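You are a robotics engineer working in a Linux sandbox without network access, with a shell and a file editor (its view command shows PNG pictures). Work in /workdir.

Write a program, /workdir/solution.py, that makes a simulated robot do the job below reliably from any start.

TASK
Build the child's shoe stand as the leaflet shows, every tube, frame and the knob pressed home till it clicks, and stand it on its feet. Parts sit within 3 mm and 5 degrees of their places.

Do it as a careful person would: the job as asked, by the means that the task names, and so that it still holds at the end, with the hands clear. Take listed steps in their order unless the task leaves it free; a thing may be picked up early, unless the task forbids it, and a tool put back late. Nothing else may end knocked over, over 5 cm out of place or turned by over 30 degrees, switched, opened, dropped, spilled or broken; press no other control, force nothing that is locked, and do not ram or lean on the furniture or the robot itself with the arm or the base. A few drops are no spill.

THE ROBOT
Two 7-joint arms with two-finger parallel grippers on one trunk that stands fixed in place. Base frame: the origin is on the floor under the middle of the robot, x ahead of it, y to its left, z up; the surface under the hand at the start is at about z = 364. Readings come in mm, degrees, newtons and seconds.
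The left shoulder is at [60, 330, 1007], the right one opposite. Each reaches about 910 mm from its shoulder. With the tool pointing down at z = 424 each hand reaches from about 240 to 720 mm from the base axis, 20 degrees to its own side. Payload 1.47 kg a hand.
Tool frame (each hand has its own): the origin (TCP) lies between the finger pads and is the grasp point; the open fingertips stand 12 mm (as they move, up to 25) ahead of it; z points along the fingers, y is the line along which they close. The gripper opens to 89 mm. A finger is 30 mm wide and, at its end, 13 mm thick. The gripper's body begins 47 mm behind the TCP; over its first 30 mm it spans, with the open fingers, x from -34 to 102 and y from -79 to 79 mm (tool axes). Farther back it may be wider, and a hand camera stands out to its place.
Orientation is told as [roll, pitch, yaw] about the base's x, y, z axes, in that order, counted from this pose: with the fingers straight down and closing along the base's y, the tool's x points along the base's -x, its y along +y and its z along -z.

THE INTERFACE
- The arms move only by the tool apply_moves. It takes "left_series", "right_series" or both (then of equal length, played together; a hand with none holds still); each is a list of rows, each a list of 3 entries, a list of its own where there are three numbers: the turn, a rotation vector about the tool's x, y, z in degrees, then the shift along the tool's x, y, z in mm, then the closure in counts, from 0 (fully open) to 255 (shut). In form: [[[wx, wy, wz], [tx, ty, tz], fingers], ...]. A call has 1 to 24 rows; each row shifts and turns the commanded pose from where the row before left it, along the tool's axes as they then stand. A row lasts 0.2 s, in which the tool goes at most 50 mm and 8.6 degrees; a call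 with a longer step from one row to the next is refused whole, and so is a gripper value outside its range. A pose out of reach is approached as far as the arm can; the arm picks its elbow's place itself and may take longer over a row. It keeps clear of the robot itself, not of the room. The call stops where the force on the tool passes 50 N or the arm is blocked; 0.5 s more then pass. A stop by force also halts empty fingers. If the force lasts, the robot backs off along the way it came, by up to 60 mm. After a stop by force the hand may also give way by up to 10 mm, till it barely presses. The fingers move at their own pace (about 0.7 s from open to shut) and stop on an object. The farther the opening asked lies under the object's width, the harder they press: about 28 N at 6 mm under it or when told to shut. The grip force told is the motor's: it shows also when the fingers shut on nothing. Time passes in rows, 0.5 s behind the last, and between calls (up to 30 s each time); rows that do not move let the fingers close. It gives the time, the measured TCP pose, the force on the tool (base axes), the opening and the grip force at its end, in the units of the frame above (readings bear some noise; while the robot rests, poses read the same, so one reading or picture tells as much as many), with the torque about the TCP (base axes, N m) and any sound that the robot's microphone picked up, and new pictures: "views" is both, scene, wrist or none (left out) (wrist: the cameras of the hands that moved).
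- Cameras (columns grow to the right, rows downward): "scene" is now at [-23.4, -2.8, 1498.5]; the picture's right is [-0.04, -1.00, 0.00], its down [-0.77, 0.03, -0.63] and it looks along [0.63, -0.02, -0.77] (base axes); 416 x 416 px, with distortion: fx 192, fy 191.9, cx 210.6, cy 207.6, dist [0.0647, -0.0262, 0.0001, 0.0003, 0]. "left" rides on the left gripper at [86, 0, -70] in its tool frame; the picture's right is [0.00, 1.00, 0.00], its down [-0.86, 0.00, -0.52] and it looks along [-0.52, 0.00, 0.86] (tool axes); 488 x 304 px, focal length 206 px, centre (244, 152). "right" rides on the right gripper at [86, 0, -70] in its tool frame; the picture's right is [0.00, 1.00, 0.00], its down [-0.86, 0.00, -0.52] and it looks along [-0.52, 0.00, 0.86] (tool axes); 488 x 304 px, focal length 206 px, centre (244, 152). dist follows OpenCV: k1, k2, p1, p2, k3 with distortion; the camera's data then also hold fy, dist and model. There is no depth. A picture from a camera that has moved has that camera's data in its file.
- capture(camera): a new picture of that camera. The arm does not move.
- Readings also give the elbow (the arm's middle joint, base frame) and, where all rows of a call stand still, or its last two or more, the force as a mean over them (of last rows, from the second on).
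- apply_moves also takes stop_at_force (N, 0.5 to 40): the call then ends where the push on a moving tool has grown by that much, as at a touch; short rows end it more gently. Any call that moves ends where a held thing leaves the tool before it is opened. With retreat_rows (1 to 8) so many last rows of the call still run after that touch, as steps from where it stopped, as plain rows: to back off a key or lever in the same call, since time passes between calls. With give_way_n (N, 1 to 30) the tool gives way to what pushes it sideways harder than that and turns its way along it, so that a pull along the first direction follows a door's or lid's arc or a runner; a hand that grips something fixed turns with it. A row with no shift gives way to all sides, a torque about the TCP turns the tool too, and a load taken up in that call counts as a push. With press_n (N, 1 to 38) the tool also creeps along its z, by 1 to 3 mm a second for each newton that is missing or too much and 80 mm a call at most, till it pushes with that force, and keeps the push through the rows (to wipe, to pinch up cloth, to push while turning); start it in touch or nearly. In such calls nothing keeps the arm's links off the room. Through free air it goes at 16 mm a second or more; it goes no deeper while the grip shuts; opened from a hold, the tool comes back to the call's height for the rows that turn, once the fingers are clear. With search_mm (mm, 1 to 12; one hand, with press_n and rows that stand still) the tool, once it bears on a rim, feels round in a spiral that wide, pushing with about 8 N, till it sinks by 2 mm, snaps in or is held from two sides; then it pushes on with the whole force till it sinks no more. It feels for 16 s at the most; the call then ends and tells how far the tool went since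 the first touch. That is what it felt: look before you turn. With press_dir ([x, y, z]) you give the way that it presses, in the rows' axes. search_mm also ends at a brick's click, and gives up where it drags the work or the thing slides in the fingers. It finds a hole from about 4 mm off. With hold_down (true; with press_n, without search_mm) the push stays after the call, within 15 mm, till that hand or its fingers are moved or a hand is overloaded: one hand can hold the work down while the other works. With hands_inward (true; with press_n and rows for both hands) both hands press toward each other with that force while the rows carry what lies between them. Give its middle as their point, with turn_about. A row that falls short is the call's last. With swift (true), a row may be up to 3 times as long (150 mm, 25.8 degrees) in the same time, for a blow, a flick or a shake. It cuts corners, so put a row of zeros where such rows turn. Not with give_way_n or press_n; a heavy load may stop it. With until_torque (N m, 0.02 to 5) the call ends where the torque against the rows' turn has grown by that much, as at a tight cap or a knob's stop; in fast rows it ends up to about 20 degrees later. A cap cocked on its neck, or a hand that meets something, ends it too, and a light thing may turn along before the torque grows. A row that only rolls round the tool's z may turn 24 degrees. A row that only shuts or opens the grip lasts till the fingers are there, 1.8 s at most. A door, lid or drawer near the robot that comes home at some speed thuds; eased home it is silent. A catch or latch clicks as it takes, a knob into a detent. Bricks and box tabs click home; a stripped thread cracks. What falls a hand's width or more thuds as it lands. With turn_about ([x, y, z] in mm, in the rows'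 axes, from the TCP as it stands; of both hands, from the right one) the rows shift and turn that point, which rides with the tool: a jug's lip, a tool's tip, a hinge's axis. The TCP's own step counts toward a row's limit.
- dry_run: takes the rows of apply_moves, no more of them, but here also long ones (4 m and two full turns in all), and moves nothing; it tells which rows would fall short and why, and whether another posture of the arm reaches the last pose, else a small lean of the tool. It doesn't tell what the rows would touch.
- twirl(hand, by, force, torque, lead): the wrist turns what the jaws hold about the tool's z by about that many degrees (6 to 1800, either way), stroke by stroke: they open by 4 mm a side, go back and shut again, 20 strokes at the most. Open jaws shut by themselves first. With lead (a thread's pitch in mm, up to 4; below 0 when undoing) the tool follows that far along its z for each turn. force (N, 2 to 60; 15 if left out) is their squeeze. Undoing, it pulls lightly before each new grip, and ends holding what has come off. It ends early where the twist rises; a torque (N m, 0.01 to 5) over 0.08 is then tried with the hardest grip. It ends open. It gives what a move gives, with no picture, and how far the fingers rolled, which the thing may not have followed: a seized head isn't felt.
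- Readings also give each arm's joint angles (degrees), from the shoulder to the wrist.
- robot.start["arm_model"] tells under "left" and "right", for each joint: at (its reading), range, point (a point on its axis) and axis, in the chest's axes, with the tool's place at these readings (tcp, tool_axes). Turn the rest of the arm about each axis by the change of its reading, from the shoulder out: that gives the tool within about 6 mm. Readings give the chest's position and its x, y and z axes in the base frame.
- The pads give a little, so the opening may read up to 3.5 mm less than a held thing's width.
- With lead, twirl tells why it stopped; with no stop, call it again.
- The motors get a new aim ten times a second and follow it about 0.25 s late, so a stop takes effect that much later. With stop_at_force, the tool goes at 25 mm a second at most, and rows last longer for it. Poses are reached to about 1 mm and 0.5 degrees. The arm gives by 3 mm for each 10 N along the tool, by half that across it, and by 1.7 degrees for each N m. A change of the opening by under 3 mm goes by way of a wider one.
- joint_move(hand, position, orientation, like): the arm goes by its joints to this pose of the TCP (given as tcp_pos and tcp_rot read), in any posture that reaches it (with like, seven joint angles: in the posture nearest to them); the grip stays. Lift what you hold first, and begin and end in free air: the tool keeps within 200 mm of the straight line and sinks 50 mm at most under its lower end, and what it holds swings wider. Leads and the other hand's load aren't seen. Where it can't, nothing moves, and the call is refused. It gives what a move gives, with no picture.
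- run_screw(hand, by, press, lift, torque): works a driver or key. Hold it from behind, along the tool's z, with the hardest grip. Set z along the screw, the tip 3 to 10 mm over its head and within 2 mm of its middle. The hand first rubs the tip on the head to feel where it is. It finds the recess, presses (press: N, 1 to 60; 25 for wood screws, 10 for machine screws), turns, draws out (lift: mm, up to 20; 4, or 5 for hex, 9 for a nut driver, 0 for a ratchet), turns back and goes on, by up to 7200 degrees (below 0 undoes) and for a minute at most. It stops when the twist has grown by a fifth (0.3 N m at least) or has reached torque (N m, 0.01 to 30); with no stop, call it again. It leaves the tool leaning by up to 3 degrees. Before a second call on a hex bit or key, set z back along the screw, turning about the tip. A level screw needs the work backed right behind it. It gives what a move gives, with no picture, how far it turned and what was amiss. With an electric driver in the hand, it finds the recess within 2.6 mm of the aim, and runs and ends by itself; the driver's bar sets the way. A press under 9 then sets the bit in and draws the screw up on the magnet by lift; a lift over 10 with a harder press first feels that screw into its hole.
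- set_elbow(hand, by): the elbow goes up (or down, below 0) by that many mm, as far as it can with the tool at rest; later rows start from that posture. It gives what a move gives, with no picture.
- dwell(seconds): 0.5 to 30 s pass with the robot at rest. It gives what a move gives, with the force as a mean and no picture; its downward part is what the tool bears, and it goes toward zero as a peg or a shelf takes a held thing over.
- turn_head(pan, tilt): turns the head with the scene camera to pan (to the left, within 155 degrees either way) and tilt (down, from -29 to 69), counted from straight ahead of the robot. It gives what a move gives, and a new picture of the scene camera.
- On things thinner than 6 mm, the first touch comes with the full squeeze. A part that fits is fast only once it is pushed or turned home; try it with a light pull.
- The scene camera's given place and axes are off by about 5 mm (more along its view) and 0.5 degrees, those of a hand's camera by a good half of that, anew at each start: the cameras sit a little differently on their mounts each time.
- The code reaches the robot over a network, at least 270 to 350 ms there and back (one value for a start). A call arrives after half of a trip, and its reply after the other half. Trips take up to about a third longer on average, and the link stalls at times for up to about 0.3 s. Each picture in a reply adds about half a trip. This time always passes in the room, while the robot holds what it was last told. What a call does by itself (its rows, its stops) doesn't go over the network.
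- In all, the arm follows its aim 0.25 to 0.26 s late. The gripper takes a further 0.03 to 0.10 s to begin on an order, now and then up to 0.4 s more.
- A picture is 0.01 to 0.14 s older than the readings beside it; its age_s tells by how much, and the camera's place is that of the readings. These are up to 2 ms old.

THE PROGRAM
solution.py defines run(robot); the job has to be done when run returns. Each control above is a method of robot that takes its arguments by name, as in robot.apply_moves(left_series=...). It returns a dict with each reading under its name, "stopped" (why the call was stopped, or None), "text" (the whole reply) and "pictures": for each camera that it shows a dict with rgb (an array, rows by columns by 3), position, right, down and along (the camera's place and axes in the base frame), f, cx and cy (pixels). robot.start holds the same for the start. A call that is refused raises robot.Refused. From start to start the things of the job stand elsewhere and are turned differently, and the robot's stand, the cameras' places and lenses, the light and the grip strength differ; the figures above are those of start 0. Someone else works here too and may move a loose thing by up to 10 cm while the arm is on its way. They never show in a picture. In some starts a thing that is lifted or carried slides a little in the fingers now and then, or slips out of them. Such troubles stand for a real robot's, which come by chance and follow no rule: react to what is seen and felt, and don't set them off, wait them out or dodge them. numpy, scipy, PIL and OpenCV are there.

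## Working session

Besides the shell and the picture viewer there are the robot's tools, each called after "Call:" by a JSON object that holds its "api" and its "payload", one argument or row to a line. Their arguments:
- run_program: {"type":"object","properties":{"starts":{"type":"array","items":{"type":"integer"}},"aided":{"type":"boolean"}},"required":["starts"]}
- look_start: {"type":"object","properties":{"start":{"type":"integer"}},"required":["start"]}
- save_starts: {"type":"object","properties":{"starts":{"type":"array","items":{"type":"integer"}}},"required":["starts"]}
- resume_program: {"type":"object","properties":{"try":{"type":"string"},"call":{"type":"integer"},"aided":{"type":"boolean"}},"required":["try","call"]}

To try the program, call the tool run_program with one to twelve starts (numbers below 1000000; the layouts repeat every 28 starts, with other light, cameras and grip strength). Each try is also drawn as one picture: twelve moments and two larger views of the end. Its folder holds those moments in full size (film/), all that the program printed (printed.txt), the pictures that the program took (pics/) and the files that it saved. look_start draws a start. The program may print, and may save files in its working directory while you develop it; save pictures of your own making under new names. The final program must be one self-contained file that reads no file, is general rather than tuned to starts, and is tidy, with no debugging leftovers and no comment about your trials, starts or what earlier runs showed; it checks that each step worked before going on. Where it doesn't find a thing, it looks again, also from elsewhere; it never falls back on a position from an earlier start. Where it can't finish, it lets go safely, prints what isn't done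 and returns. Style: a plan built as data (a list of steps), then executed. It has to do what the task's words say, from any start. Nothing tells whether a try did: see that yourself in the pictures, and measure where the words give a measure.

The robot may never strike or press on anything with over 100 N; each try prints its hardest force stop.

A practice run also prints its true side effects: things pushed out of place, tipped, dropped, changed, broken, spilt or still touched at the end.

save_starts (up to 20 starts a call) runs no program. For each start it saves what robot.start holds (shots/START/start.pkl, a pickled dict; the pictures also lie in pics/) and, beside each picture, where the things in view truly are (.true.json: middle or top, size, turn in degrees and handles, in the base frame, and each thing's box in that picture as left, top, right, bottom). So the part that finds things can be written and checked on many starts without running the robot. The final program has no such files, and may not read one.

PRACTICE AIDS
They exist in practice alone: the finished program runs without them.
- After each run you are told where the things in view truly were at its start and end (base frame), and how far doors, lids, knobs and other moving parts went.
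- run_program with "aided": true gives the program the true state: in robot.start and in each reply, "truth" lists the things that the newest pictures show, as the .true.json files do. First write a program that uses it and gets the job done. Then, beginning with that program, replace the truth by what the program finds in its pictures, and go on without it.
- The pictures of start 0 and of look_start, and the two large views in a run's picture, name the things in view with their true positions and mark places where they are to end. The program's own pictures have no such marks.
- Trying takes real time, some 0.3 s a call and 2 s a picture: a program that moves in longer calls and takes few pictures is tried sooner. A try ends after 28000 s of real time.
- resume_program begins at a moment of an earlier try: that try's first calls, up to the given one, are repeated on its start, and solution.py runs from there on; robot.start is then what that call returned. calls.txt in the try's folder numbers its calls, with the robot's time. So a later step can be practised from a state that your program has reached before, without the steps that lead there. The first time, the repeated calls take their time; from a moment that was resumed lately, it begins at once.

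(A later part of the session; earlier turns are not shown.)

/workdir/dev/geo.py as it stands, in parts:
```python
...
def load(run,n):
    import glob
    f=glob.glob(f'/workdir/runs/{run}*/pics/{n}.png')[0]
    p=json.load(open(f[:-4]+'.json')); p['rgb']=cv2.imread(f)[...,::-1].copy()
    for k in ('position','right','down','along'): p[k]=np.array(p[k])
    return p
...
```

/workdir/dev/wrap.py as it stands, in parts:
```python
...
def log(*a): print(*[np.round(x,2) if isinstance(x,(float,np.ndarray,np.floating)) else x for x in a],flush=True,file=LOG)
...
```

```bash
cd /workdir; sed -n 330,650p src/g_job.py
```

```text
        def home():
            return shifted(bench.poses["blue"], z=LEVEL[colour])

        for _ in range(5):
            if not bench.update(self.see_load(arm), below):
                self.find(below)
            if gap(home(), shifted(arm.pose @ arm.load.pose, z=-FRAME_HOVER))[0] > 12:
                self.travel(arm, shifted(home(), z=FRAME_HOVER) @ inv(arm.load.pose))
            elif self.press_home(arm, home(), 17, (5, 10, 18)):
                break
        else:
            raise Trouble(f"{NAMES[colour]} did not click home")
        bench.poses[colour] = home()
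        bench.built.append(colour)
        arm.release(70)
        bench.update(arm.look(), colour)

    # ---------------------------------------------------------- tubes

    def choose_tube(self, colour, socket, places, opening):
        """(hand, place, tool in the tube's axes) for the handiest of the tubes that stand at these places."""
        bench = self.bench
        over = apply(bench.seat(colour, socket), [0, 0, TUBE_GRIP + 50])
        choices = []
        for hand, place, turned in itertools.product(SIDE, places, (0, 30, -30, 60, -60)):
            seat, owner = bench.seat(*place), place[0]
            top = apply(seat, [0, 0, TUBE_GRIP])
            azimuth = yaw_of(seat) + 180 * (abs(wrap(yaw_of(seat) - outward(hand, top))) > 90) + turned
            tilts = least_tilt(hand, [over]), least_tilt(hand, [top, top + [0, 0, 50]], azimuth)
            if all(tilts):
                cost = max(tilts) + 0.3 * abs(turned) + 0.02 * SIDE.get(owner, -SIDE[hand]) * top[1] \
                    + 25 * (hand != owner) + 22 * ((owner == "left") != (colour == "blue"))
                choices.append((cost, hand, place, tool_at(top, azimuth, max(tilts))))
        for _, hand, place, tool in sorted(choices, key=lambda item: item[0]):
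            if room([tool, shifted(tool, z=25), shifted(tool, z=50)], hand_balls(opening), bench.boxes(), hand) > 1:
                return hand, place, inv(bench.seat(*place)) @ tool
        raise NoHold("no tube is left within reach")

    def draw_tube(self, colour, socket, places, opening=TUBE_OPENING):
        """Draws a tube for a socket from one of these places; returns the hand that holds it."""
        bench, name = self.bench, tube_for(socket)
        hand, place, tool = self.choose_tube(colour, socket, places, opening)
        arm, owner = self.arms[hand], place[0]
        arm.closure = closure_for(opening)
        self.approach(owner, lambda: (arm, shifted(bench.seat(*place) @ tool, z=50), None))
        pose = bench.seat(*place)
        if owner in SIDE and bench.stock[owner].pop(place[1], None):
            self.last_hole, bench.astray[name] = place, pose[:3, 3]
        self.take(arm, pose @ tool, name, TUBE_WIDTH[name], pose)
        arm.go(shifted(arm.aim, z=50), step=15)
        return arm

    def pick_up_tube(self, name):
        """Takes a tube that lies about, after laying it flat on a free place if it lies badly."""
        bench = self.bench
        for _ in range(3):
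            self.find(name)
            plan = plan_pickup(name, bench.poses[name], bench.z, bench.boxes([name]))
            if not plan:
                raise Trouble(f"{NAMES[name]} lies where no hand can take it")
            hand, tool, pose, ready = plan
            log('  pickup', hand, six(tool), six(inv(tool) @ pose), ready)  # DEV
            arm = self.arms[hand]
            arm.closure = closure_for(TUBE_WIDTH[name] + LYING_PLAY)
            self.travel(arm, shifted(tool, z=60))
            self.take(arm, tool, name, TUBE_WIDTH[name], pose)
            arm.go(shifted(arm.aim, z=60), step=15)
            if ready:
                del bench.poses[name]
                return arm
            self.put_down(arm)
        raise Trouble(f"{NAMES[name]} could not be laid flat")

    def take_tube(self, colour, socket):
        """Takes a new tube; or one that was lost, which may have dropped into its hole or its socket."""
        bench, name = self.bench, tube_for(socket)
        if name not in bench.astray:
            return self.draw_tube(colour, socket, [(board, place) for board in SIDE
                                                   for place, there in bench.stock[board].items() if there == name])
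        if name not in bench.poses:
            for place, opening in ((self.last_hole, TUBE_OPENING), ((colour, socket), LEANING_OPENING)):
                with contextlib.suppress(NoHold):
                    return self.draw_tube(colour, socket, [place], opening)
        return self.pick_up_tube(name)

    def fit_upright(self, arm, colour, home, clear):
        """Presses a held tube or the knob home at a place on a frame, and lets go."""
        bench, load = self.bench, arm.load

        def aim():
            """The load's pose when it is home, spun so that the hand has room."""
            pose = bench.poses[colour] @ home
            spin = -facing(arm.name, pose @ inv(load.pose))
            poses = [pose @ flat(0, 0, 0, spin + turned) for turned in (0, 15, -15, 30, -30)]
            return max(poses, key=lambda pose: min(4, spare_reach(arm.name, pose @ inv(load.pose)), room(
                [pose @ inv(load.pose)], hand_balls(load.opening), bench.boxes([load.name]), arm.name)))

        for _ in range(4):
            self.approach(colour, lambda: (arm, shifted(aim(), z=clear + 25) @ inv(load.pose), None))
            if self.press_home(arm, aim(), clear, (10, 20)):
                return arm.release(45, straight_up=lean_of(arm.aim) > 115)
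        raise Trouble(f"{NAMES[load.name]} did not click home")

    def fit_tube(self, colour, socket):
        arm = self.holder(tube_for(socket)) or self.take_tube(colour, socket)
        self.fit_upright(arm, colour, inv(self.bench.poses[colour]) @ self.bench.seat(colour, socket), 22)
        self.bench.filled[colour].add(socket)

    # ---------------------------------------------------------- the knob

    def take_knob(self, home):
        bench = self.bench
        if "knob" in bench.astray:      # it may have dropped onto its peg
            bench.poses.setdefault("knob", shifted(bench.poses["red"] @ home, z=2))

        def grasp():
            cap = apply(bench.poses["knob"], [0, 0, KNOB_GRIP])
            places = [shifted(bench.poses["red"] @ home, z=KNOB_GRIP + 45)[:3, 3], cap]
            choices = [(tilt + 0.1 * abs(turned) + 0.02 * abs(cap[1] - SHOULDER[hand][1]), hand,
                        tool_at(cap, outward(hand, cap) + turned, tilt) @ rigid(None, [0, 0, -8]))
                       for hand in SIDE for turned in (0, 30, -30, 60, -60, 90, -90)
                       for tilt in range(least_tilt(hand, places, tilts=range(20, 60, 5)) or 60, 60, 5)]
            for _, hand, tool in sorted(choices, key=lambda item: item[0]):
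                if spare_reach(hand, tool) > 10 and room([tool, shifted(tool, z=35), shifted(tool, z=70)],
                                                         hand_balls(KNOB_OPENING), bench.boxes(["knob"]), hand) > 3:
                    self.arms[hand].closure = closure_for(KNOB_OPENING)
                    return self.arms[hand], shifted(tool, z=55), inv(bench.poses["knob"]) @ tool
            raise Trouble("the knob is out of reach")

        arm, tool = self.approach("knob", grasp)
        pose = bench.poses["knob"]
        self.take(arm, pose @ tool, "knob", KNOB_WIDTH, pose)
        arm.go(shifted(arm.aim, z=50), step=20)
        return arm

    def fit_knob(self):
        bench = self.bench
        home = flat(*SOCKETS[APEX], BOSS_HEIGHT["red"], 0)
        self.fit_upright(self.holder("knob") or self.take_knob(home), "red", home, 18)
        bench.poses["knob"] = bench.poses["red"] @ home
        bench.built.append("knob")

    # ---------------------------------------------------------- raising the stand

    def plan_raising(self):
        """The hand, its pose in front of the handrail, and its grasp in the blue frame's axes."""
        bench = self.bench
        base = bench.poses["blue"]
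        way = raising_way(base, bench.standing_place())
        choices = []
        for hand, height, turned, tilt in itertools.product(SIDE, (190, 115), (0, 10, 20, 30, 40), (85, 95, 105, 112, 120)):
            grasp = tool_at([*SOCKETS[APEX], height], 180 - SIDE[hand] * turned, tilt)
            spare = min(spare_reach(hand, way[-1] @ grasp), 45)
            if spare > 5:
                choices.append((0.4 * turned + 0.2 * abs(tilt - 100) + 25 * (height < 150) - 0.4 * spare, hand, grasp))
        for _, hand, grasp in sorted(choices, key=lambda item: item[0])[:40]:
            arm, ready = self.arms[hand], base @ grasp @ rigid(None, [0, 0, -70])
            approach = find_way(hand, arm.aim, ready, hand_balls(RAIL_OPENING), bench.boxes())
            if arm.can_follow(*approach, *[pose @ grasp for pose in way[::2]]):
                log('  raise', hand, grasp[:3, 3], heading(grasp[:3, 1]) + 90, np.degrees(np.arccos(-grasp[2, 2])))  # DEV
                return arm, ready, grasp
        raise Trouble("no hand can raise the stand")

    def see_stand(self):
        """Finds from above how the stand rests; returns whether it is on its feet."""
        bench, view = self.bench, self.overview()
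        middle = apply(bench.poses["blue"], [0, 0, STAND_LENGTH / 2])
        attitudes = [flat(0, 0, 0, 0), rigid(turn([0, -90, 0]), [STAND_LENGTH / 2, 0, -FOOT])]
        points = frame_balls("blue")[:, :3]

        def score(poses):
            return sum(np.minimum(view.sample(view.map(colour), view.project(
                (poses[:, None, :3, :3] @ (points + [0, 0, LEVEL[colour]])[None, :, :, None])[..., 0]
                + poses[:, None, :3, 3])), 0.4).mean(1) for colour in ("blue", "red"))

        along = heading(bench.poses["blue"][:3, 1]) - 90
        turned = np.array([flat(0, 0, bench.z, along + yaw) @ attitude for yaw in range(-30, 31, 6) for attitude in attitudes])
        batches = [shifted(turned, middle[0] + x, middle[1] + y) for x in range(-160, 161, 8) for y in range(-80, 81, 8)]
        poses, scores = np.vstack(batches), np.concatenate([score(batch) for batch in batches])
        log('  stand seen', scores.max(), six(poses[scores.argmax()]))  # DEV
        if scores.max() < 0.35:
            raise Trouble("the stand was not found on its feet or lying as it was built")
        bench.move("blue", poses[scores.argmax()])
        return lean_of(bench.poses["blue"]) > 45

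    def raise_stand(self):
        bench = self.bench
        if self.see_stand():
            return
        self.find("red")
        for arm in self.arms.values():
            self.park(arm)
        arm, ready, grasp = self.plan_raising()
        arm.closure = closure_for(RAIL_OPENING)
        self.travel(arm, ready)
        base = bench.poses["blue"]
        if arm.move(base @ grasp, step=5, stop_at_force=4):
            arm.go(ready)
            raise Trouble("something was in the way of the hand at the handrail")
        arm.grip(SHUT)
        arm.load = Load("red", TUBE_WIDTH["handrail"], inv(arm.pose) @ bench.poses["red"], RAIL_OPENING + 4)
        if not arm.holds:
            raise Trouble("the hand did not get hold of the handrail")
        way = [pose @ flat(0, 0, LEVEL["red"], 0) for pose in raising_way(base, bench.standing_place())]
        arm.go(*[pose @ inv(arm.load.pose) for pose in way[1:]], step=30, angle=5.1)
        for _ in range(3):
            self.see_load(arm)
            if gap(bench.poses["red"], way[-1])[1] < 2.5:
                break
            arm.move(way[-1] @ inv(arm.load.pose), step=15, angle=3)
        arm.press(STAND_LIFT + 20, 3)
        log('  down', six(inv(way[-1]) @ arm.pose @ arm.load.pose), arm.force)  # DEV
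        bench.move("red", shifted(way[-1], z=-STAND_LIFT))
        arm.release(80, straight_up=False)
        if not self.see_stand():
            raise Trouble("the stand is not on its feet")

    # ---------------------------------------------------------- trouble

    def put_down(self, arm):
        """Brings a load down on the table, on a free place if it can get to one, and lets go."""
        bench, load = self.bench, arm.load
        boxes, lying = bench.boxes([load.name]), load.name in TUBE_WIDTH and load.name in bench.poses

        def suits(place):
            tools = [shifted(place, z=z) @ inv(load.pose) for z in (0, 30, 60)]
            if spare_reach(arm.name, tools[0]) < 5 or room(tools, hand_balls(load.opening), boxes, arm.name) < 8:
                return False
            return not lying or (plan_pickup(load.name, place, bench.z, boxes) or [False])[-1]

        if load.name not in bench.built:
            place = next(filter(suits, bench.free_places(load.name, arm.pose @ load.pose)), None)
            if place is not None:
                with contextlib.suppress(Trouble):
                    self.travel(arm, shifted(place, z=FRAME_HOVER) @ inv(load.pose))
        for _ in range(4):
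            if not arm.holds or arm.press(100, 3, step=4):
                break
        if not arm.holds:
            raise Trouble(f"{NAMES[load.name]} slipped from the fingers")
        pose = arm.pose @ load.pose
        bench.move(load.name, pose if load.name in bench.built else bench.resting(load.name, pose))
        arm.release(70, straight_up=load.name not in bench.built)

    def note_loss(self, arm):
        bench, name = self.bench, arm.load.name
        if name not in bench.built:
            place = np.array([*(arm.pose @ arm.load.pose)[:2, 3], bench.z])
            bench.astray[name] = (place + bench.astray.get(name, place)) / 2
            bench.poses.pop(name, None)
        arm.release(60, straight_up=name not in bench.built)

    def recover(self, keep):
        """Takes the hands away; a well held tube or the knob may be kept for another attempt."""
        for arm in self.arms.values():
            if arm.load:  # DEV
                log('  recover', arm.load.name, arm.opening, six(arm.pose))  # DEV
                arm.look()  # DEV
            if arm.holds and not (keep and (arm.load.name == "knob" or arm.load.name not in self.bench.poses)):
                with contextlib.suppress(Trouble):
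                    self.put_down(arm)
            if arm.load and not arm.holds:
                self.note_loss(arm)
            self.park(arm)


SOCKET_NAMES = ("a lower shelf tube", "the other lower shelf tube", "an upper shelf tube",
                "the other upper shelf tube", "a handrail tube")


def tube_steps(colour, order):
    return [(f"press {SOCKET_NAMES[i]} into {NAMES[colour]}", Job.fit_tube, (colour, socket))
            for i, socket in enumerate(order)]


PLAN = [
    ("find the parts", Job.survey, ()),
    ("lay the blue frame in front", Job.lay_base, ()),
    *tube_steps("blue", (0, 1, 2, 3, APEX)),
    ("press the white frame on", Job.fit_frame, ("white",)),
    *tube_steps("white", (1, 0, 3, 2, APEX)),
    ("press the red frame on", Job.fit_frame, ("red",)),
    ("press the knob on", Job.fit_knob, ()),
    ("stand it on its feet", Job.raise_stand, ()),
]
ATTEMPTS = 5


def carry_out(job, action, arguments):
    """Does one step, again if need be. Returns what went wrong in the end, or None."""
    trouble = None
    for attempt in range(ATTEMPTS):
        try:
            action(job, *arguments)
            job.bench.astray.clear()
            return None
        except Trouble as error:
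            trouble = error
            log('TROUBLE', job.link.robot.n, error)  # DEV
        last = attempt == ATTEMPTS - 1 or isinstance(trouble, Missing)
        with contextlib.suppress(Trouble):
            job.recover(keep=not last)
        if last:
            break
    return trouble


def run(robot):
    job = Job(robot)
    for number, (text, action, arguments) in enumerate(PLAN):
        if dev_step(job, number, text): continue  # DEV
        trouble = carry_out(job, action, arguments)
        if trouble:
            print(f"Stopped: {trouble}. Not done: " + "; ".join(step[0] for step in PLAN[number:]) + ".")
            return
    print("The shoe stand is built and stands on its feet.")
```

```bash
cd /workdir; cat src/c_vision.py; cat dev/wrap.py dev/inj.py dev/inj_body.py; cat dev/sum.sh dev/story.sh
```

```text
# ------------------------------------------------------------------ vision

class View:
    """One picture, with its camera's geometry."""

    def __init__(self, picture, eye, opening=None):
        self.eye = eye
        self.rgb = np.asarray(picture["rgb"], np.float32)
        self.height, self.width = self.rgb.shape[:2]
        self.given = rigid(np.array([picture[k] for k in ("right", "down", "along")], float).T,
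                           picture["position"])
        self.focal = np.array([picture["f"], picture.get("fy", picture["f"])], float)
        self.centre = np.array([picture["cx"], picture["cy"]], float) - 0.5
        self.dist = np.array(picture.get("dist", [0, 0]), float)[:2]
        self.opening = opening
        self.maps = {}

    @property
    def camera(self):
        return self.given @ self.eye.error

    @property
    def tool(self):
        return self.given @ inv(MOUNT)

    def project(self, points, camera=None):
        local = apply(inv(self.camera if camera is None else camera), points)
        xy = local[..., :2] / np.maximum(local[..., 2:], 5.0)
        r2 = np.minimum((xy ** 2).sum(-1, keepdims=True), 2.5)
        return np.clip(xy * (1 + self.dist[0] * r2 + self.dist[1] * r2 ** 2) * self.focal
                       + self.centre, -4000, 4000)

    def inside(self, pixels, margin=2):
        return ((pixels >= margin) & (pixels <= [self.width - 1 - margin, self.height - 1 - margin])).all(-1)

    def sample(self, image, pixels):
        pixels = np.asarray(pixels, np.float32)
        grid = pixels.reshape(-1, pixels.shape[-2], 2)
        values = cv2.remap(image, grid[..., 0], grid[..., 1], cv2.INTER_CUBIC, borderMode=cv2.BORDER_REPLICATE)
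        return values.reshape(pixels.shape[:-1] + image.shape[2:])

    def mask(self, pieces, scale=1):
        """Where the convex pieces (base frame) lie in the picture."""
        mask = np.zeros((self.height * scale, self.width * scale), np.uint8)
        for piece in pieces:
            hull = cv2.convexHull(self.project(piece).astype(np.float32))[:, 0]
            cv2.fillConvexPoly(mask, np.round(((hull + 0.5) * scale - 0.5) * 16).astype(np.int32), 1, shift=4)
        return mask

    def hidden(self, blockers=()):
        fingers = [] if self.opening is None else [apply(self.tool, p) for p in finger_pieces(self.opening)]
        return cv2.dilate(self.mask(fingers + list(blockers)), np.ones((5, 5), np.uint8)).astype(np.float32)

    def table_colour(self):
        """The commonest colour where the table top is expected."""
        grid = np.array([[x, y, TABLE_GUESS] for x in range(560, 960, 10) for y in range(-450, 450, 10)])
        pixels = self.project(grid)
        pixels = pixels[self.inside(pixels) & (self.sample(self.hidden(), pixels) < 0.5)]
        if len(pixels) < 100:
            pixels = np.array([[u, v] for u in range(0, self.width, 8) for v in range(0, self.height // 2, 8)])
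        colours = self.sample(self.rgb, pixels) + 1
        colour = np.median(colours, 0)
        for _ in range(4):
            off = np.log(np.maximum(colours, 1) / colour)
            apart = np.ptp(off, axis=1) + 0.15 * abs(off.mean(1))
            colour = np.median(colours[apart <= np.percentile(apart, 40)], 0)
        return np.maximum(colour, 5).astype(np.float32)

    def map(self, colour):
        """How strongly each pixel has this colour, the table counting as neutral."""
        if not self.maps:
            table = self.table_colour()
            if self.eye.tint is None:
                self.eye.tint = table / table.mean()
            r, g, b = cv2.split(cv2.GaussianBlur(self.rgb, (0, 0), 0.6) / (self.eye.tint * table.mean()))
            grey = (r + g + b) / 3
            self.maps = {"blue": b - r, "red": r - 2 * g + b, "wood": g - b, "grey": grey,
                         "white": grey, "pale": b, "bright": np.minimum(r, np.minimum(g, b)),
                         "dark": 1 - np.maximum(r, np.maximum(g, b))}
        return self.maps[colour]


class Eye:
    """What is learnt about one camera: how it sits on its mount, and its colour cast."""

    def __init__(self):
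        self.error = np.eye(4)
        self.tint = None


def nudge(six):
    return rigid(turn(six[3:]), six[:3])


def plan_view(view, colour, z, box, cell, blockers):
    """The colour map seen from straight above on the plane z, and where it is valid."""
    x, y = np.meshgrid(np.arange(box[0], box[1], cell), np.arange(box[2], box[3], cell))
    pixels = view.project(np.stack([x, y, np.full_like(x, z)], -1))
    valid = view.inside(pixels) & (view.sample(view.hidden(blockers), pixels) < 0.5)
    return view.sample(view.map(colour), pixels), valid


def longest_run(flags, values):
    ends = np.flatnonzero(np.diff(np.r_[0, flags, 0])).reshape(-1, 2)
    if not len(ends):
        raise Trouble("the table was not found")
    first, last = max(ends, key=lambda run: run[1] - run[0])
    return float(values[first]), float(values[last - 1])


def table_limits(view, z, middle, things):
    """The table's front edge and the leaflet's foot (x), and the sides of both (y)."""
    x, y = np.meshgrid(np.arange(380, 1200, 4.0), middle + np.arange(-700, 701, 4.0))
    pixels = view.project(np.stack([x, y, np.full_like(x, z)], -1))
    off = np.log(np.maximum(view.sample(view.rgb, pixels), 1) / view.table_colour())
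    apart = np.ptp(off, axis=2) + 0.35 * abs(off.mean(2))
    apart[view.sample(view.hidden(things), pixels) > 0.5] = 0
    apart[~view.inside(pixels)] = 1
    x, y = x[0], y[:, 0]
    near, far = longest_run(np.percentile(apart[abs(y - middle) < 170], 35, axis=0) < 0.085, x)
    sides = longest_run(np.percentile(apart[:, (x > near) & (x < far)], 35, axis=1) < 0.085, y)
    behind = np.median(apart[:, (x > far) & (x < far + 80)], axis=1) > 0.085
    return near, far, sides, longest_run(behind & (y > sides[0] + 30) & (y < sides[1] - 30), y)


def search(view, name, z, box=(420, 1100, -750, 750), count=3, blockers=()):
    """Rough poses (score, pose) of a part that lies flat on the plane z, the best first."""
    shape, cell = SHAPES[name], 2.0 if name == "knob" else 4.0
    half = 13 if name == "knob" else 42
    pad = half * cell
    wide = (box[0] - pad, box[1] + pad, box[2] - pad, box[3] + pad)
    image, valid = plan_view(view, shape.colour, z + shape.top, wide, cell, blockers)
    if name in ("white", "knob", "shelf"):
        image = np.clip(image - 1, 0, 0.5)
    else:
        image = np.clip(image, 0, 0.25 if name == "board" else 0.5)
    image = (image * valid).astype(np.float32)
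    found = []
    for yaw in [0] if name == "knob" else range(-180, 180 if name in BAR_HEIGHT else 0, 5):
        fine = np.zeros(((2 * half + 1) * 4,) * 2, np.uint8)
        for piece in shape.traced:
            corners = (apply(flat(0, 0, 0, yaw) @ shape.lying, piece)[:, :2] / cell + half + 0.5) * 4
            cv2.fillConvexPoly(fine, cv2.convexHull(np.round(corners - 0.5).astype(np.int32)), 255)
        body = cv2.resize(fine, (2 * half + 1,) * 2, interpolation=cv2.INTER_AREA).astype(np.float32) / 255
        around = cv2.dilate((body > 0.5).astype(np.uint8), np.ones((11, 11), np.uint8)) * (body < 0.05)
        kernel = (body / body.sum() - around / around.sum()).astype(np.float32)
        score = cv2.matchTemplate(image, kernel, cv2.TM_CCORR)
        for _ in range(2):
            _, best, _, (i, j) = cv2.minMaxLoc(score)
            found.append((best, flat(box[0] + i * cell, box[2] + j * cell, z, yaw)))
            cv2.circle(score, (i, j), int(half * 0.7), -1.0, -1)
    distinct = []
    for score, pose in sorted(found, key=lambda item: -item[0]):
        if all(gap(pose, other)[0] > half * cell * 0.5 or (name in BAR_HEIGHT and gap(pose, other)[1] > 25)
               for _, other in distinct):
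            distinct.append((score, pose))
    return [(score, pose @ shape.lying) for score, pose in distinct[:count]]


def outline(view, shape, pose, hidden):
    """Points of the shape's outline (own axes) that the view should show, with their normals."""
    points, normals = [], []
    for piece in shape.traced:
        pixels = view.project(apply(pose, piece))
        hull = cv2.convexHull(pixels.astype(np.float32), returnPoints=False)[:, 0]
        middle = pixels[hull].mean(0)
        for a, b in zip(hull, np.roll(hull, -1)):
            edge = pixels[b] - pixels[a]
            if norm(edge) > 0.3:
                normal = np.array([edge[1], -edge[0]]) / norm(edge)
                count = int(np.clip(norm(edge) / 2.5, 1, 150))
                shares = (np.arange(count)[:, None] + 0.5) / count
                points.append(piece[a] + shares * (piece[b] - piece[a]))
                normals.append(np.tile(normal * np.sign(normal @ (pixels[a] - middle)), (count, 1)))
    if not points:
        return np.zeros((0, 3)), np.zeros((0, 2))
    points, normals = np.vstack(points), np.vstack(normals)
    pixels = view.project(apply(pose, points))
    keep = view.inside(pixels, 5) & (view.sample(hidden, pixels) < 0.5)
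    keep &= apply(inv(view.camera) @ pose, points)[:, 2] > 25
    own = view.mask([apply(pose, piece) for piece in shape.pieces], 3)
    for out in (1.0, 2.5, 4.0):
        cells = np.clip(((pixels + out * normals + 0.5) * 3).astype(int), 0, [own.shape[1] - 1, own.shape[0] - 1])
        keep &= own[cells[:, 1], cells[:, 0]] == 0
    return points[keep], normals[keep]


class Trace:
    """The edges found in a view near a shape's expected outline."""

    def __init__(self, view, shape, pose, hidden, span):
        points, normals = outline(view, shape, pose, hidden)
        self.view, self.expected = view, len(points)
        self.points, self.normals, self.pixels = points[:0], normals[:0], normals[:0]
        if len(points) < 8:
            return
        pixels = view.project(apply(pose, points))
        offsets = np.arange(-span - 1, span + 1.01, 0.25)
        profile = view.sample(view.map(shape.colour), pixels[:, None] + normals[:, None] * offsets[None, :, None])
        drop, offsets = profile[:, :-6] - profile[:, 6:], offsets[3:-3]
        best = (drop * (1 - 0.3 * (offsets / (span + 1)) ** 2)).argmax(1)
        inner, rows = np.clip(best, 1, len(offsets) - 2), np.arange(len(best))
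        a, b, c = drop[rows, inner - 1], drop[rows, inner], drop[rows, inner + 1]
        at = offsets[inner] + np.clip(0.125 * (a - c) / np.minimum(a - 2 * b + c, -1e-9), -0.4, 0.4)
        keep = (best == inner) & (b > max(0.25 * np.percentile(b, 70), 0.025))
        self.points, self.normals = points[keep], normals[keep]
        self.pixels = (pixels + normals * at[:, None])[keep]

    def errors(self, pose, camera=None):
        return ((self.view.project(apply(pose, self.points), camera) - self.pixels) * self.normals).sum(1)


def solve(errors, spread, rounds=3):
    """Robust least squares for parameters that are expected within their spread of zero."""
    spread = np.asarray(spread, float)
    x = np.zeros(len(spread))
    first = errors(x)
    slopes = np.array([(errors(step) - first) / 0.01 for step in 0.01 * np.eye(len(x))]).T
    for _ in range(rounds * 2):
        now = first + slopes @ x
        weight = 1 / (1 + (now / max(0.5, 2 * np.median(abs(now)))) ** 2)
        x = -np.linalg.solve(slopes.T @ (slopes * weight[:, None]) + np.diag(2 / spread ** 2),
                             slopes.T @ (first * weight))
    return x


FLAT = (30, 30, 1e-3, 1e-3, 1e-3, 10)
ROUND = (30, 30, 1e-3, 1e-3, 1e-3, 1e-3)
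FREE = (20, 20, 20, 8, 8, 8)


class Fit:
    """A shape's pose refined on the edges in one or more views."""

    def __init__(self, views, name, pose, freedom=FLAT, blockers=(), spans=(7, 5, 3, 2)):
        shape = SHAPES[name]
        hidden = [view.hidden(blockers) for view in views]
        self.count = self.share = 0
        for span in spans:
            self.pose = pose
            self.traces = [Trace(view, shape, pose, mask, span) for view, mask in zip(views, hidden)]
            if sum(len(trace.points) for trace in self.traces) < 12:
                return
            pose = pose @ nudge(solve(lambda x: self.errors(self.pose @ nudge(x)), freedom))
        self.pose = pose
        self.count = int((abs(self.errors(pose)) < 1.0).sum())
        self.share = self.count / sum(trace.expected for trace in self.traces)

    def errors(self, pose):
        return np.concatenate([trace.errors(pose) for trace in self.traces])

    def good(self, count, share=0.55):
        return self.count >= count and self.share >= share


import pickle,time,base64
STATE = __STATE__
T0=time.time()
LOG=open('log.txt','w')
def log(*a): print(*[np.round(x,2) if isinstance(x,(float,np.ndarray,np.floating)) else x for x in a],flush=True,file=LOG)
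import warnings; warnings.simplefilter('ignore')
def six(T): return np.r_[T[:3,3],Rotation.from_matrix(T[:3,:3]).as_euler('xyz',degrees=True)]
np.set_printoptions(suppress=True,linewidth=200)
class Rec:
    def __init__(s,robot): s.r=robot; s.log=[]; s.start=robot.start; s.Refused=robot.Refused; s.n=0; s.first=0
    def __getattr__(s,name):
        f=getattr(s.r,name)
        def g(**k):
            s.n+=1
            r=f(**k); s.log.append((s.n,name,k,r))
            if 'heard' in r['text']: log('   #',s.n,[l for l in r['text'].split('\n') if 'heard' in l])
            if r.get('stopped') and 'as much as was asked' not in str(r['stopped']): log('   #',s.n,'STOP',r['stopped'])
            return r
        return g
def dump(job,number):
    return dict(number=number,n=job.link.robot.n,bench=job.bench.__dict__,arms={h:(a.eye.__dict__,a.offset,a.closure) for h,a in job.arms.items()})
def dev_step(job,number,text):
    rec=job.link.robot
    if number==0 and STATE:
        st=pickle.loads(base64.b64decode(STATE)); rec.first=st['number']; rec.n=st['n']
        job.bench.__dict__.update(st['bench'])
        for h,(e,o,c) in st['arms'].items():
            a=job.arms[h]; a.eye.__dict__.update(e); a.offset=o; a.closure=c; a.aim=a.pose
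    if number<rec.first: return True
    log('==',number,text,'call',rec.n,'t',job.link.state.get('clock'),round(time.time()-T0))
    pickle.dump(dump(job,number),open(f'state{rec.n}.pkl','wb'))
real_run=run
def run(robot):
    rec=Rec(robot)
    try: real_run(rec); log('end',rec.n,round(time.time()-T0))
    finally: pickle.dump(rec.log,open('log.pkl','wb'))
import sys,pickle,subprocess
def build(modes):
    subprocess.run(['python','/workdir/dev/mk.py','/workdir/dev/wrap.py'])
    M={}
    for s,(m,last) in modes.items():
        st=pickle.load(open(f'/workdir/shots/{s}/start.pkl','rb')); M[tuple(st['left_tcp_pos']+st['right_tcp_pos'])]=(s,m,last)
    assert len(M)==len(modes)
    open('/workdir/solution.py','a').write(f'\nMODES={M!r}\n'+open('/workdir/dev/inj_body.py').read()); print(list(modes))

# fault injection for testing the recovery code
import random
def injecting(action,mode,rng,lo=1,hi=15):
    def step(job,*args):
        key=(action.__name__,args); S=job.__dict__.setdefault('inj',{})
        if key in S: return action(job,*args)
        S[key]=1
        if isinstance(mode,(int,float)):
            real_take=job.take
            def take(arm,*a):
                real_take(arm,*a); y=inv(arm.load.pose)[:3,1]
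                arm.load.pose=arm.load.pose@rigid(turn(y*mode)); log('LEAN',mode)
            job.take=take
            try: return action(job,*args)
            finally: job.take=real_take
        left=[rng.randint(lo,hi)]; real=job.link.call
        def call(name,**k):
            for arm in job.arms.values():
                rows=k.get(arm.name+'_series')
                if name=='apply_moves' and rows and arm.load and rows[0][2]==255 and left[0] is not None:
                    wide=closure_for(arm.load.width+16); at=None
                    for i,r in enumerate(rows):
                        if norm(r[1])>1: left[0]-=1
                        if left[0]<0 and at is None: at=i
                    if k.get('stop_at_force'):
                        k={arm.name+'_series':(rows:=[])}; at=0
                    if at is not None:
                        rows+=[[[0,0,0],[0,0,0],255] for _ in range(max(0,at+7-len(rows)))]
                        for r in rows[at:at+3]: r[2]=wide
                        del rows[24:]
                        log('DROP',arm.load.name,'call',job.link.robot.n+1,'row',at,'of',len(rows)); left[0]=None
                        r=real(name,**k); real('dwell',seconds=1); return r
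            return real(name,**k)
        job.link.call=call
        try: action(job,*args)
        finally: job.link.call=real
    return step
run0=run
def run(robot):
    global carry_out
    seed,modes,last=MODES[tuple(robot.start['left_tcp_pos']+robot.start['right_tcp_pos'])]
    rng=random.Random(seed); log('MODES',seed,modes)
    for i,m in modes.items(): PLAN[i]=(PLAN[i][0],injecting(PLAN[i][1],m,rng,1,15 if 'tube' in PLAN[i][0] else 22),PLAN[i][2])
    del PLAN[last+1:]
    real=carry_out
    def carry_out(job,action,arguments):
        t=real(job,action,arguments)
        if t and len(arguments)==2:
            log('GAVE UP',t); job.bench.astray.clear()
            for n in TUBE_WIDTH:
                if n in job.bench.poses: job.bench.poses.pop(n)
            return None
        return t
    run0(robot)
for r in "$@"; do echo "$r $(grep -c "heard: snap" $r/log.txt) $(tail -1 $r/log.txt) | $(tail -1 $r/printed.txt | cut -c1-90)"; grep -E "TROUBLE|STOP|spotted|  search|heard: [^s]|, [^s].*'\]$" $r/log.txt | grep -v "^calib" | cut -c1-${W:-170} | head -${N:-8} | sed 's/^/      /'; done
for r in "$@"; do echo "--- $r"; sed -n '/^== 2 /,$p' $r/log.txt | awk '/^==/{buf=""; on=0; hdr=$0} /DROP|LEAN|TROUBLE/{if(!on){print hdr; on=1}} on' | grep -v "   see \|recover \|heard: snap\|^==.*end" | grep -v "${X:-slanted None\|find .* None}" | cut -c1-${W:-150}; done
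```

```bash
cd /workdir; ls runs | tail -15; W=140 X="slanted\|find .* None\|unwind\|press \|took" bash dev/story.sh runs/020_start5002[5-9] | head -120
```

```text
019_start1017
019_start50028
019_start700048
020_start50020
020_start50021
020_start50022
020_start50023
020_start50024
020_start50025
020_start50026
020_start50027
020_start50028
020_start50029
020_start50030
020_start50031
--- runs/020_start50025
DROP shelf call 54 row 10 of 17
TROUBLE 55 a shelf tube slipped from the fingers
  find shelf [738.28 173.29 742.5 ] (array([736.0657562 , 127.67159241, 747.06661873,  13.13504907,  82.65507396, -65.35974764]), 192, 0.741
  pickup left [738.98 113.21 769.55 180.   -15.   -78.6 ] [-20.07   0.    17.9    0.   -82.15 180.  ] False
  find shelf [710.94 577.94 746.5 ] (array([644.44191961, 601.51140439, 746.5       ,  19.07337891,  90.        ,   0.        ]), 221, 0.924
  pickup left [715.32 577.   766.5  180.     0.   -19.07] [-75.   0.  20. 180. -90.   0.] True
TROUBLE 112 the left hand has no free way
  find blue [695.52  98.3  740.  ] (array([695.55124631,  98.44499396, 740.00000543,   0.00000133,   0.00000437, 179.9375032 ]), 266, 0.76)
   # 124 STOP stopped in row 2 (left hand): the arm was blocked (forearm on something outside); the commanded pose is now the measured one
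TROUBLE 124 the left arm did not get there (stopped in row 2 (left hand): the arm was blocked (forearm on something outside); the commanded 
  find blue [695.55  98.44 740.  ] (array([ 698.33322263,   97.90262078,  740.00000632,    0.00000249,    0.00000441, -179.51296029]), 283, 
   # 136 STOP stopped in row 2 (left hand): the arm was blocked (hand on something outside); the commanded pose is now the measured one
TROUBLE 136 the left arm did not get there (stopped in row 2 (left hand): the arm was blocked (hand on something outside); the commanded pos
  find blue [698.33  97.9  740.  ] (array([ 698.36773065,   97.86903372,  740.00000377,    0.00000105,    0.00000351, -179.51342674]), 278, 
   # 148 STOP stopped in row 2 (left hand): the arm was blocked (forearm on something outside); the commanded pose is now the measured one
TROUBLE 148 the left arm did not get there (stopped in row 2 (left hand): the arm was blocked (forearm on something outside); the commanded 
GAVE UP the left arm did not get there (stopped in row 2 (left hand): the arm was blocked (forearm on something outside); the commanded pose
DROP shelf call 181 row 7 of 14
TROUBLE 182 a shelf tube slipped from the fingers
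TROUBLE 299 a shelf tube was not found
GAVE UP a shelf tube was not found
DROP handrail call 326 row 0 of 7
   # 326 ['heard: thud, thud, thud']
TROUBLE 327 a handrail tube slipped from the fingers
TROUBLE 444 a handrail tube was not found
GAVE UP a handrail tube was not found
end 446 1375
--- runs/020_start50026
DROP shelf call 76 row 2 of 15
TROUBLE 77 a shelf tube slipped from the fingers
left_tcp_pos: [722.5, 49.7, 935.0]
left_tcp_rot: [-0.2, 25.2, 179.3]
left_force: [-0.5, 0.7, -0.1]
left_ft_torque: [0.01, -0.02, 0.01]
left_opening: 60.4
left_gripper_force: 0.0
left_joint angles: [-128.6, -41.0, 143.8, 80.8, 17.5, 41.9, 15.7]
left_elbow: [225.7, 174.9, 1198.6]
right_tc
  find shelf [694.17 149.58 742.5 ] (array([ 726.09992551,  221.26638955,  766.01809547, -124.0597181 ,   74.83140789,  127.04886227]), 180,
  pickup left [700.94 151.47 769.53 180.     0.    70.17] [-64.3    0.    24.03 180.   -81.57  -0.  ] False
TROUBLE 223 a shelf tube was not found
GAVE UP a shelf tube was not found
DROP shelf call 249 row 7 of 15
TROUBLE 250 a shelf tube slipped from the fingers
  find shelf [631.   196.86 742.5 ] (array([740.58908717,  97.72818318, 746.5       , 178.34084752,  90.        ,   0.        ]), 192, 0.842
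TROUBLE 281 a shelf tube lies where no hand can take it
  find shelf [670.62  95.7  746.5 ] (array([ 741.37321196,   97.15064958,  745.12561014,   45.3440463 ,   86.0841813 , -133.64858387]), 224,
TROUBLE 291 a shelf tube lies where no hand can take it
  find shelf [671.46  96.   748.49] (array([741.34804727,  97.17342181, 745.05867985, -87.34011843,  26.00146793,  92.06526753]), 227, 0.840
TROUBLE 302 a shelf tube lies where no hand can take it
  find shelf [671.42  96.08 747.98] (array([741.36394788,  97.09765878, 746.5       , 179.26061607,  90.        ,   0.        ]), 218, 0.810
TROUBLE 313 a shelf tube lies where no hand can take it
GAVE UP a shelf tube lies where no hand can take it
--- runs/020_start50027
DROP shelf call 55 row 10 of 17
TROUBLE 56 a shelf tube slipped from the fingers
  find shelf [687.51  70.89 742.5 ] (array([641.65563424,  -9.75182956, 746.62497169,  21.6901855 ,  78.53508447, -33.93658198]), 190, 0.727
  pickup right [660.88 -38.28 767.59 180.     0.   -56.03] [-34.4    0.    20.96 180.   -79.36  -0.  ] False
  find shelf [ 752.7  -162.29  746.5 ] (array([ 716.23146642, -101.38192555,  746.5       ,   55.83052435,   90.        ,    0.        ]), 1
  pickup right [ 724.66 -113.79  766.5   180.      0.    124.17] [-125.    0.   20.  180.  -90.    0.] True
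  find blue [648.28   1.64 740.  ] (array([ 649.04198953,    1.87872465,  740.00000782,   -0.00000186,    0.00000705, -179.77945756]), 274, 
DROP shelf call 149 row 3 of 10
TROUBLE 150 a shelf tube slipped from the fingers
DROP handrail call 193 row 1 of 8
end 197 643
--- runs/020_start50028
DROP shelf call 74 row 1 of 8
DROP shelf call 107 row 0 of 7
   # 107 ['heard: thud, thud']
TROUBLE 108 a shelf tube slipped from the fingers
TROUBLE 235 a shelf tube was not found
GAVE UP a shelf tube was not found
TROUBLE 248 a handrail tube slipped from the fingers
  find handrail [598.79 300.38 742.5 ] (array([ 599.49565784,  273.04964331,  779.83995824, -107.63651136,   50.68521263,  162.25845649]), 1
  pickup left [ 595.13  209.41  781.86 -180.      0.    -93.92] [-63.79   0.     2.02   0.   -78.93 180.  ] False
  find handrail [719.6 298.  749. ] (array([724.68432752, 368.617448  , 749.        ,  94.25462476,  90.        ,   0.        ]), 211, 0.905
  pickup left [722.09 333.71 766.5  180.     0.    85.75] [-105.     0.    17.5  180.   -90.     0. ] True
end 319 985
--- runs/020_start50029
DROP shelf call 58 row 7 of 14
TROUBLE 59 a shelf tube slipped from the fingers
  find shelf [678.91  78.95 742.5 ] (array([ 654.44875452,   45.0345216 ,  745.16919935,  -32.66200129,   81.05762168, -105.19522447]), 184,
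  pickup left [674.09 -16.2  771.22 180.   -15.   -72.21] [-68.86  -0.     8.52   0.   -82.52 180.  ] False
left_tcp_pos: [746.2, 406.5, 835.8]
left_tcp_rot: [-0.1, 7.3, 137.8]
left_force: [0.2, -0.2, -0.4]
left_ft_torque: [-0.03, 0.02, 0.02]
left_opening: 27.3
left_gripper_force: 0.0
left_joint angles: [144.0, -59.5, -130.4, 66.8, -39.6, 65.4, -32.2]
left_elbow: [302.8, 457.8, 1124.2]
right_
  find shelf [748.51 404.65 746.5 ] (array([696.7737392 , 451.61263679, 746.5       ,  42.30059655,  90.        ,   0.        ]), 236, 0.955
  pickup left [722.66 428.06 766.5  180.     0.   137.7 ] [-105.    0.   20.  180.  -90.    0.] True
  find blue [644.77   8.55 740.  ] (array([ 643.77620408,    8.20077699,  740.00000599,    0.00000174,    0.00000588, -179.83352736]), 291, 
   # 130 STOP stopped in row 12 (left hand): the arm was blocked (hand on something outside); the commanded pose is now the measured one
   # 131 STOP stopped in row 5 (left hand): the arm was blocked (hand on something outside); the commanded pose is now the measured one
   # 132 STOP stopped in row 3 (left hand): the arm was blocked (hand on something outside); the commanded pose is now the measured one
  search [ 7.19  2.67 13.48] [1.1 0.1 0.5] 0 he arm was blocked (hand on something outside); the commanded pose is now the measured one
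  find blue [643.78   8.2  740.  ] (array([ 650.14449551,    7.00584866,  740.00000742,    0.00000187,    0.0000066 , -178.50043138]), 295, 
  find blue [650.14   7.01 740.  ] (array([ 650.0677121 ,    6.76152113,  740.00000913,    0.00000208,    0.00000803, -178.51358086]), 282, 
   # 150 STOP stopped in row 9 (left hand): the arm was blocked (hand on something outside); the commanded pose is now the measured one
   # 151 STOP stopped in row 3 (left hand): the arm was blocked (hand on something outside); the commanded pose is now the measured one
  search [ 5.19  0.34 18.15] [ 0.6  0.4 -0.7] 0 he arm was blocked (hand on something outside); the commanded pose is now the measured one
  find blue [650.07   6.76 740.  ] (array([ 650.93362574,    6.42250226,  740.00000685,    0.00000253,    0.00000687, -178.58239572]), 285, 
   # 163 STOP stopped in row 7 (left hand): the arm was blocked (hand on something outside); the commanded pose is now the measured one
   # 164 STOP stopped in row 3 (left hand): the arm was blocked (hand on something outside); the commanded pose is now the measured one
  search [ 6.17 -1.75 26.35] [-0.3  0.8 -0.3] 0 he arm was blocked (hand on something outside); the commanded pose is now the measured one
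  find blue [650.93   6.42 740.  ] (array([ 650.76131472,    6.22331501,  740.00000723,    0.00000065,    0.00000736, -178.62754318]), 286, 
   # 177 STOP stopped in row 10 (left hand): the arm was blocked (hand on something outside); the commanded pose is now the measured one
   # 178 STOP stopped in row 3 (left hand): the arm was blocked (hand on something outside); the commanded pose is now the measured one
  search [ 5.78  1.13 18.39] [ 0.3 -0.2  0.2] 0 he arm was blocked (hand on something outside); the commanded pose is now the measured one
TROUBLE 179 a shelf tube did not click home
   # 181 STOP stopped in row 2 (left hand): the arm was blocked (hand on something outside); the commanded pose is now the measured one
  park trouble the left arm did not get there (stopped in row 2 (left hand): the arm was blocked (hand on something outside); the commanded 
  find blue [650.76   6.22 740.  ] (array([ 651.2767293 ,    6.25905363,  740.00000808,    0.000003  ,    0.00000759, -178.61374123]), 283, 
   # 194 STOP stopped in row 5 (left hand): the arm was blocked; the commanded pose is now the measured one
   # 195 STOP stopped in row 3 (left hand): the arm was blocked (forearm on something outside); the commanded pose is now the measured one
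```

```bash
cd /workdir; cat dev/calls.py dev/pics.py dev/jseq.py dev/joints.py; python - <<'E'
import pickle
st=pickle.load(open('shots/50020/start.pkl','rb'))
import json
print(json.dumps(st['arm_model']['left'])[:2500])
E
```

```text
import pickle,sys,numpy as np,glob
run,a,b=sys.argv[1],int(sys.argv[2]),int(sys.argv[3])
L=pickle.load(open(glob.glob(f'/workdir/runs/{run}/log.pkl')[0],'rb'))
for n,name,k,r in L:
    if a<=n<=b:
        h='left' if 'left_series' in k or k.get('hand',k.get('camera'))=='left' else 'right'
        ex=[l[:230] for l in r['text'].split('\n') if ('short' in l or 'stopped' in l or 'heard' in l) and 'as much as was asked' not in l]
        if name=='capture':
            print(n,'capture',[(t['name'][:7],[round(x) for x in t['centre']],t.get('yaw')) for t in r.get('truth') or [] if any(w in t['name'] for w in sys.argv[4:])]); continue
        f=lambda v:None if v is None else [round(x) for x in v]
        print(n,name[:5],h[0],len(k.get(h+'_series',[])),k.get('stop_at_force',''),'*' if r.get('stopped') else '',f(r.get(h+'_tcp_pos')),f(r.get(h+'_tcp_rot')),'F',f(r.get(h+'_force')),r.get(h+'_opening'),'J',f(r.get(h+'_joint angles')),*ex)
import pickle,sys,cv2,numpy as np
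# pics.py run:n,n,n run:n ...
ims=[]
for a in sys.argv[1:]:
    run,ns=a.split(':'); L={n:(name,k,r) for n,name,k,r in pickle.load(open(f'/workdir/runs/{run}/log.pkl','rb'))}
    for n in map(int,ns.split(',')):
        while L[n][0]!='capture': n+=1
        im=cv2.cvtColor(np.asarray(L[n][2]['pictures'][L[n][1]['camera']]['rgb']),cv2.COLOR_RGB2BGR).copy()
        cv2.putText(im,f'{run[-5:]}:{n}',(4,14),0,0.5,(0,255,255),1); ims.append(im)
c=min(3,len(ims)); ims+=[ims[0]*0]*(-len(ims)%c)
cv2.imwrite('/tmp/a.png',np.vstack([np.hstack(ims[i:i+c]) for i in range(0,len(ims),c)]))
import pickle,sys,numpy as np
L=pickle.load(open(sys.argv[1]+'/log.pkl','rb')); last={}
for n,name,k,x in L:
    if name in('apply_moves','joint_move','set_elbow'):
        h='left' if 'left_series' in k or k.get('hand')=='left' else 'right'
        J=np.array(x[h+'_joint angles'])
        if h not in last or abs(J-last[h]).max()>float(sys.argv[2]):
            last[h]=J; print(n,name[0],h[0],*np.round(x[h+'_tcp_pos']).astype(int),'|',*np.round(x[h+'_tcp_rot'][1:]).astype(int),'|',*np.round(J).astype(int),'|',round(x[h+'_elbow'][2]))
import pickle,glob,sys,numpy as np
for r in sys.argv[1:]:
    L=pickle.load(open(r+'/log.pkl','rb')); o=[]
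    for h in ('left','right'):
        J=np.array([x[h+'_joint angles'] for n,name,k,x in L[2:] if h+'_joint angles' in x]); E=np.array([x[h+'_elbow'][2] for n,name,k,x in L[2:] if h+'_elbow' in x])
        if len(J): o.append(f"{h[0]} max {np.round(abs(J).max(0)[[0,2,4,6]]).astype(int)} J6min {J[:,5].min():.0f} elbow {E.min():.0f}")
    print(r[5:],*o,'jm',sum(name=='joint_move' for n,name,k,x in L))
{"at": [-40.3, 31.09, -4.86, 70.12, 2.56, 78.89, 135.05], "range": [[-175.0, 175.0], [-116.0, 118.0], [-175.0, 175.0], [-3.0, 181.0], [-175.0, 175.0], [-95.0, 178.0], [-175.0, 175.0]], "point": [[60.0, 330.0, 0.0], [60.0, 330.0, 0.0], [175.4, 427.9, 250.9], [206.7, 460.2, 223.9], [457.5, 705.8, 233.9], [457.5, 705.8, 233.9], [511.3, 759.5, 136.9]], "axis": [[0.0, 0.0, -1.0], [-0.6467, 0.7627, 0.0], [-0.3938, -0.334, -0.8564], [-0.6997, 0.7131, 0.0437], [-0.6944, -0.6933, 0.1927], [-0.7065, 0.7077, 0.0], [0.0, 0.0, 1.0]], "slides": [false, false, false, false, false, false, false], "tcp": [511.3, 759.5, -12.9], "tool_axes": [[-1.0, 0.0, 0.0], [0.0, 1.0, 0.0], [0.0, 0.0, -1.0]]}
```

```bash
cd /workdir; python - <<'E'
import pickle,glob,re,collections
C=collections.Counter(); shown=0
for r in sorted(glob.glob('runs/019*'))+sorted(glob.glob('runs/020*')):
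    L=pickle.load(open(r+'/log.pkl','rb'))
    n_d=n_s=0
    for i,(n,name,k,x) in enumerate(L):
        if name=='dry_run':
            n_d+=1
            if 'fall short' in x['text']:
                n_s+=1
                if shown<14 and (n_s==1): shown+=1; print(r[5:],n,x['text'][:420].replace('\n',' | '))
    C[r[5:]]=(n_d,n_s)
print(dict(C))
L=pickle.load(open('runs/020_start50025/log.pkl','rb'))
for n,name,k,x in L:
    if name=='capture' and n>56:
        for t in x['truth']:
            if 'tube' in t['name']: print(t)
        break
E
```

```text
020_start50020 296 left hand would fall short: row 1, 2, 3, 4 (row 1: joint 6 at its end (1 is at the shoulder); short by 48.0 mm and 0.0 degrees; another posture of the arm reaches the last pose)
020_start50021 99 left hand would fall short: row 2, 3 (row 2: joint 1, 5 at its end (1 is at the shoulder); short by 9.0 mm and 9.0 degrees; another posture of the arm reaches the last pose)
020_start50022 131 left hand would fall short: row 2, 3 (row 2: joint 5 at its end (1 is at the shoulder); short by 10.0 mm and 13.0 degrees; another posture of the arm reaches the last pose)
020_start50023 194 left hand would fall short: row 2, 3 (row 2: joint 1 at its end (1 is at the shoulder); short by 6.0 mm and 1.0 degrees; another posture of the arm reaches the last pose)
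020_start50029 377 left hand would fall short: row 2, 3 (row 2: joint 1 at its end (1 is at the shoulder); short by 24.0 mm and 11.0 degrees; another posture of the arm reaches the last pose)
{'019_start1008': (28, 0), '019_start1009': (39, 0), '019_start1010': (39, 0), '019_start1011': (39, 0), '019_start1012': (27, 0), '019_start1013': (40, 0), '019_start1014': (41, 0), '019_start1015': (38, 0), '019_start1016': (39, 0), '019_start1017': (42, 0), '019_start50028': (38, 0), '019_start700048': (39, 0), '020_start50020': (71, 1), '020_start50021': (103, 1), '020_start50022': (49, 1), '020_start50023': (63, 1), '020_start50024': (30, 0), '020_start50025': (83, 0), '020_start50026': (59, 0), '020_start50027': (32, 0), '020_start50028': (51, 0), '020_start50029': (73, 6), '020_start50030': (29, 0), '020_start50031': (18, 0)}
{'name': 'shelf tube', 'centre': [748.0, 60.0, 756.0], 'size': [13.0, 13.0, 140.0], 'yaw': -23.0, 'tilt': 82, 'foot_top_z': [739.0, 773.0]}
{'name': 'shelf tube', 'centre': [705.0, 344.0, 815.0], 'size': [13.0, 13.0, 140.0], 'yaw': -97.0, 'tilt': 0, 'foot_top_z': [745.0, 885.0]}
{'name': 'shelf tube', 'centre': [710.0, 391.0, 815.0], 'size': [13.0, 13.0, 140.0], 'yaw': -97.0, 'tilt': 0, 'foot_top_z': [745.0, 885.0]}
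{'name': 'shelf tube', 'centre': [716.0, 438.0, 815.0], 'size': [13.0, 13.0, 140.0], 'yaw': -97.0, 'tilt': 0, 'foot_top_z': [745.0, 885.0]}
{'name': 'handrail tube', 'centre': [722.0, 484.0, 815.0], 'size': [18.0, 18.0, 140.0], 'yaw': -97.0, 'tilt': 0, 'foot_top_z': [745.0, 885.0]}
{'name': 'shelf tube', 'centre': [710.0, -81.0, 815.0], 'size': [13.0, 13.0, 140.0], 'yaw': -90.0, 'tilt': 0, 'foot_top_z': [745.0, 885.0]}
{'name': 'shelf tube', 'centre': [710.0, -128.0, 815.0], 'size': [13.0, 13.0, 140.0], 'yaw': -90.0, 'tilt': 0, 'foot_top_z': [745.0, 885.0]}
{'name': 'shelf tube', 'centre': [710.0, -175.0, 815.0], 'size': [13.0, 13.0, 140.0], 'yaw': -90.0, 'tilt': 0, 'foot_top_z': [745.0, 885.0]}
{'name': 'shelf tube', 'centre': [710.0, -222.0, 815.0], 'size': [13.0, 13.0, 140.0], 'yaw': -90.0, 'tilt': 0, 'foot_top_z': [745.0, 885.0]}
{'name': 'handrail tube', 'centre': [710.0, -269.0, 815.0], 'size': [18.0, 18.0, 140.0], 'yaw': -90.0, 'tilt': 0, 'foot_top_z': [745.0, 885.0]}
```

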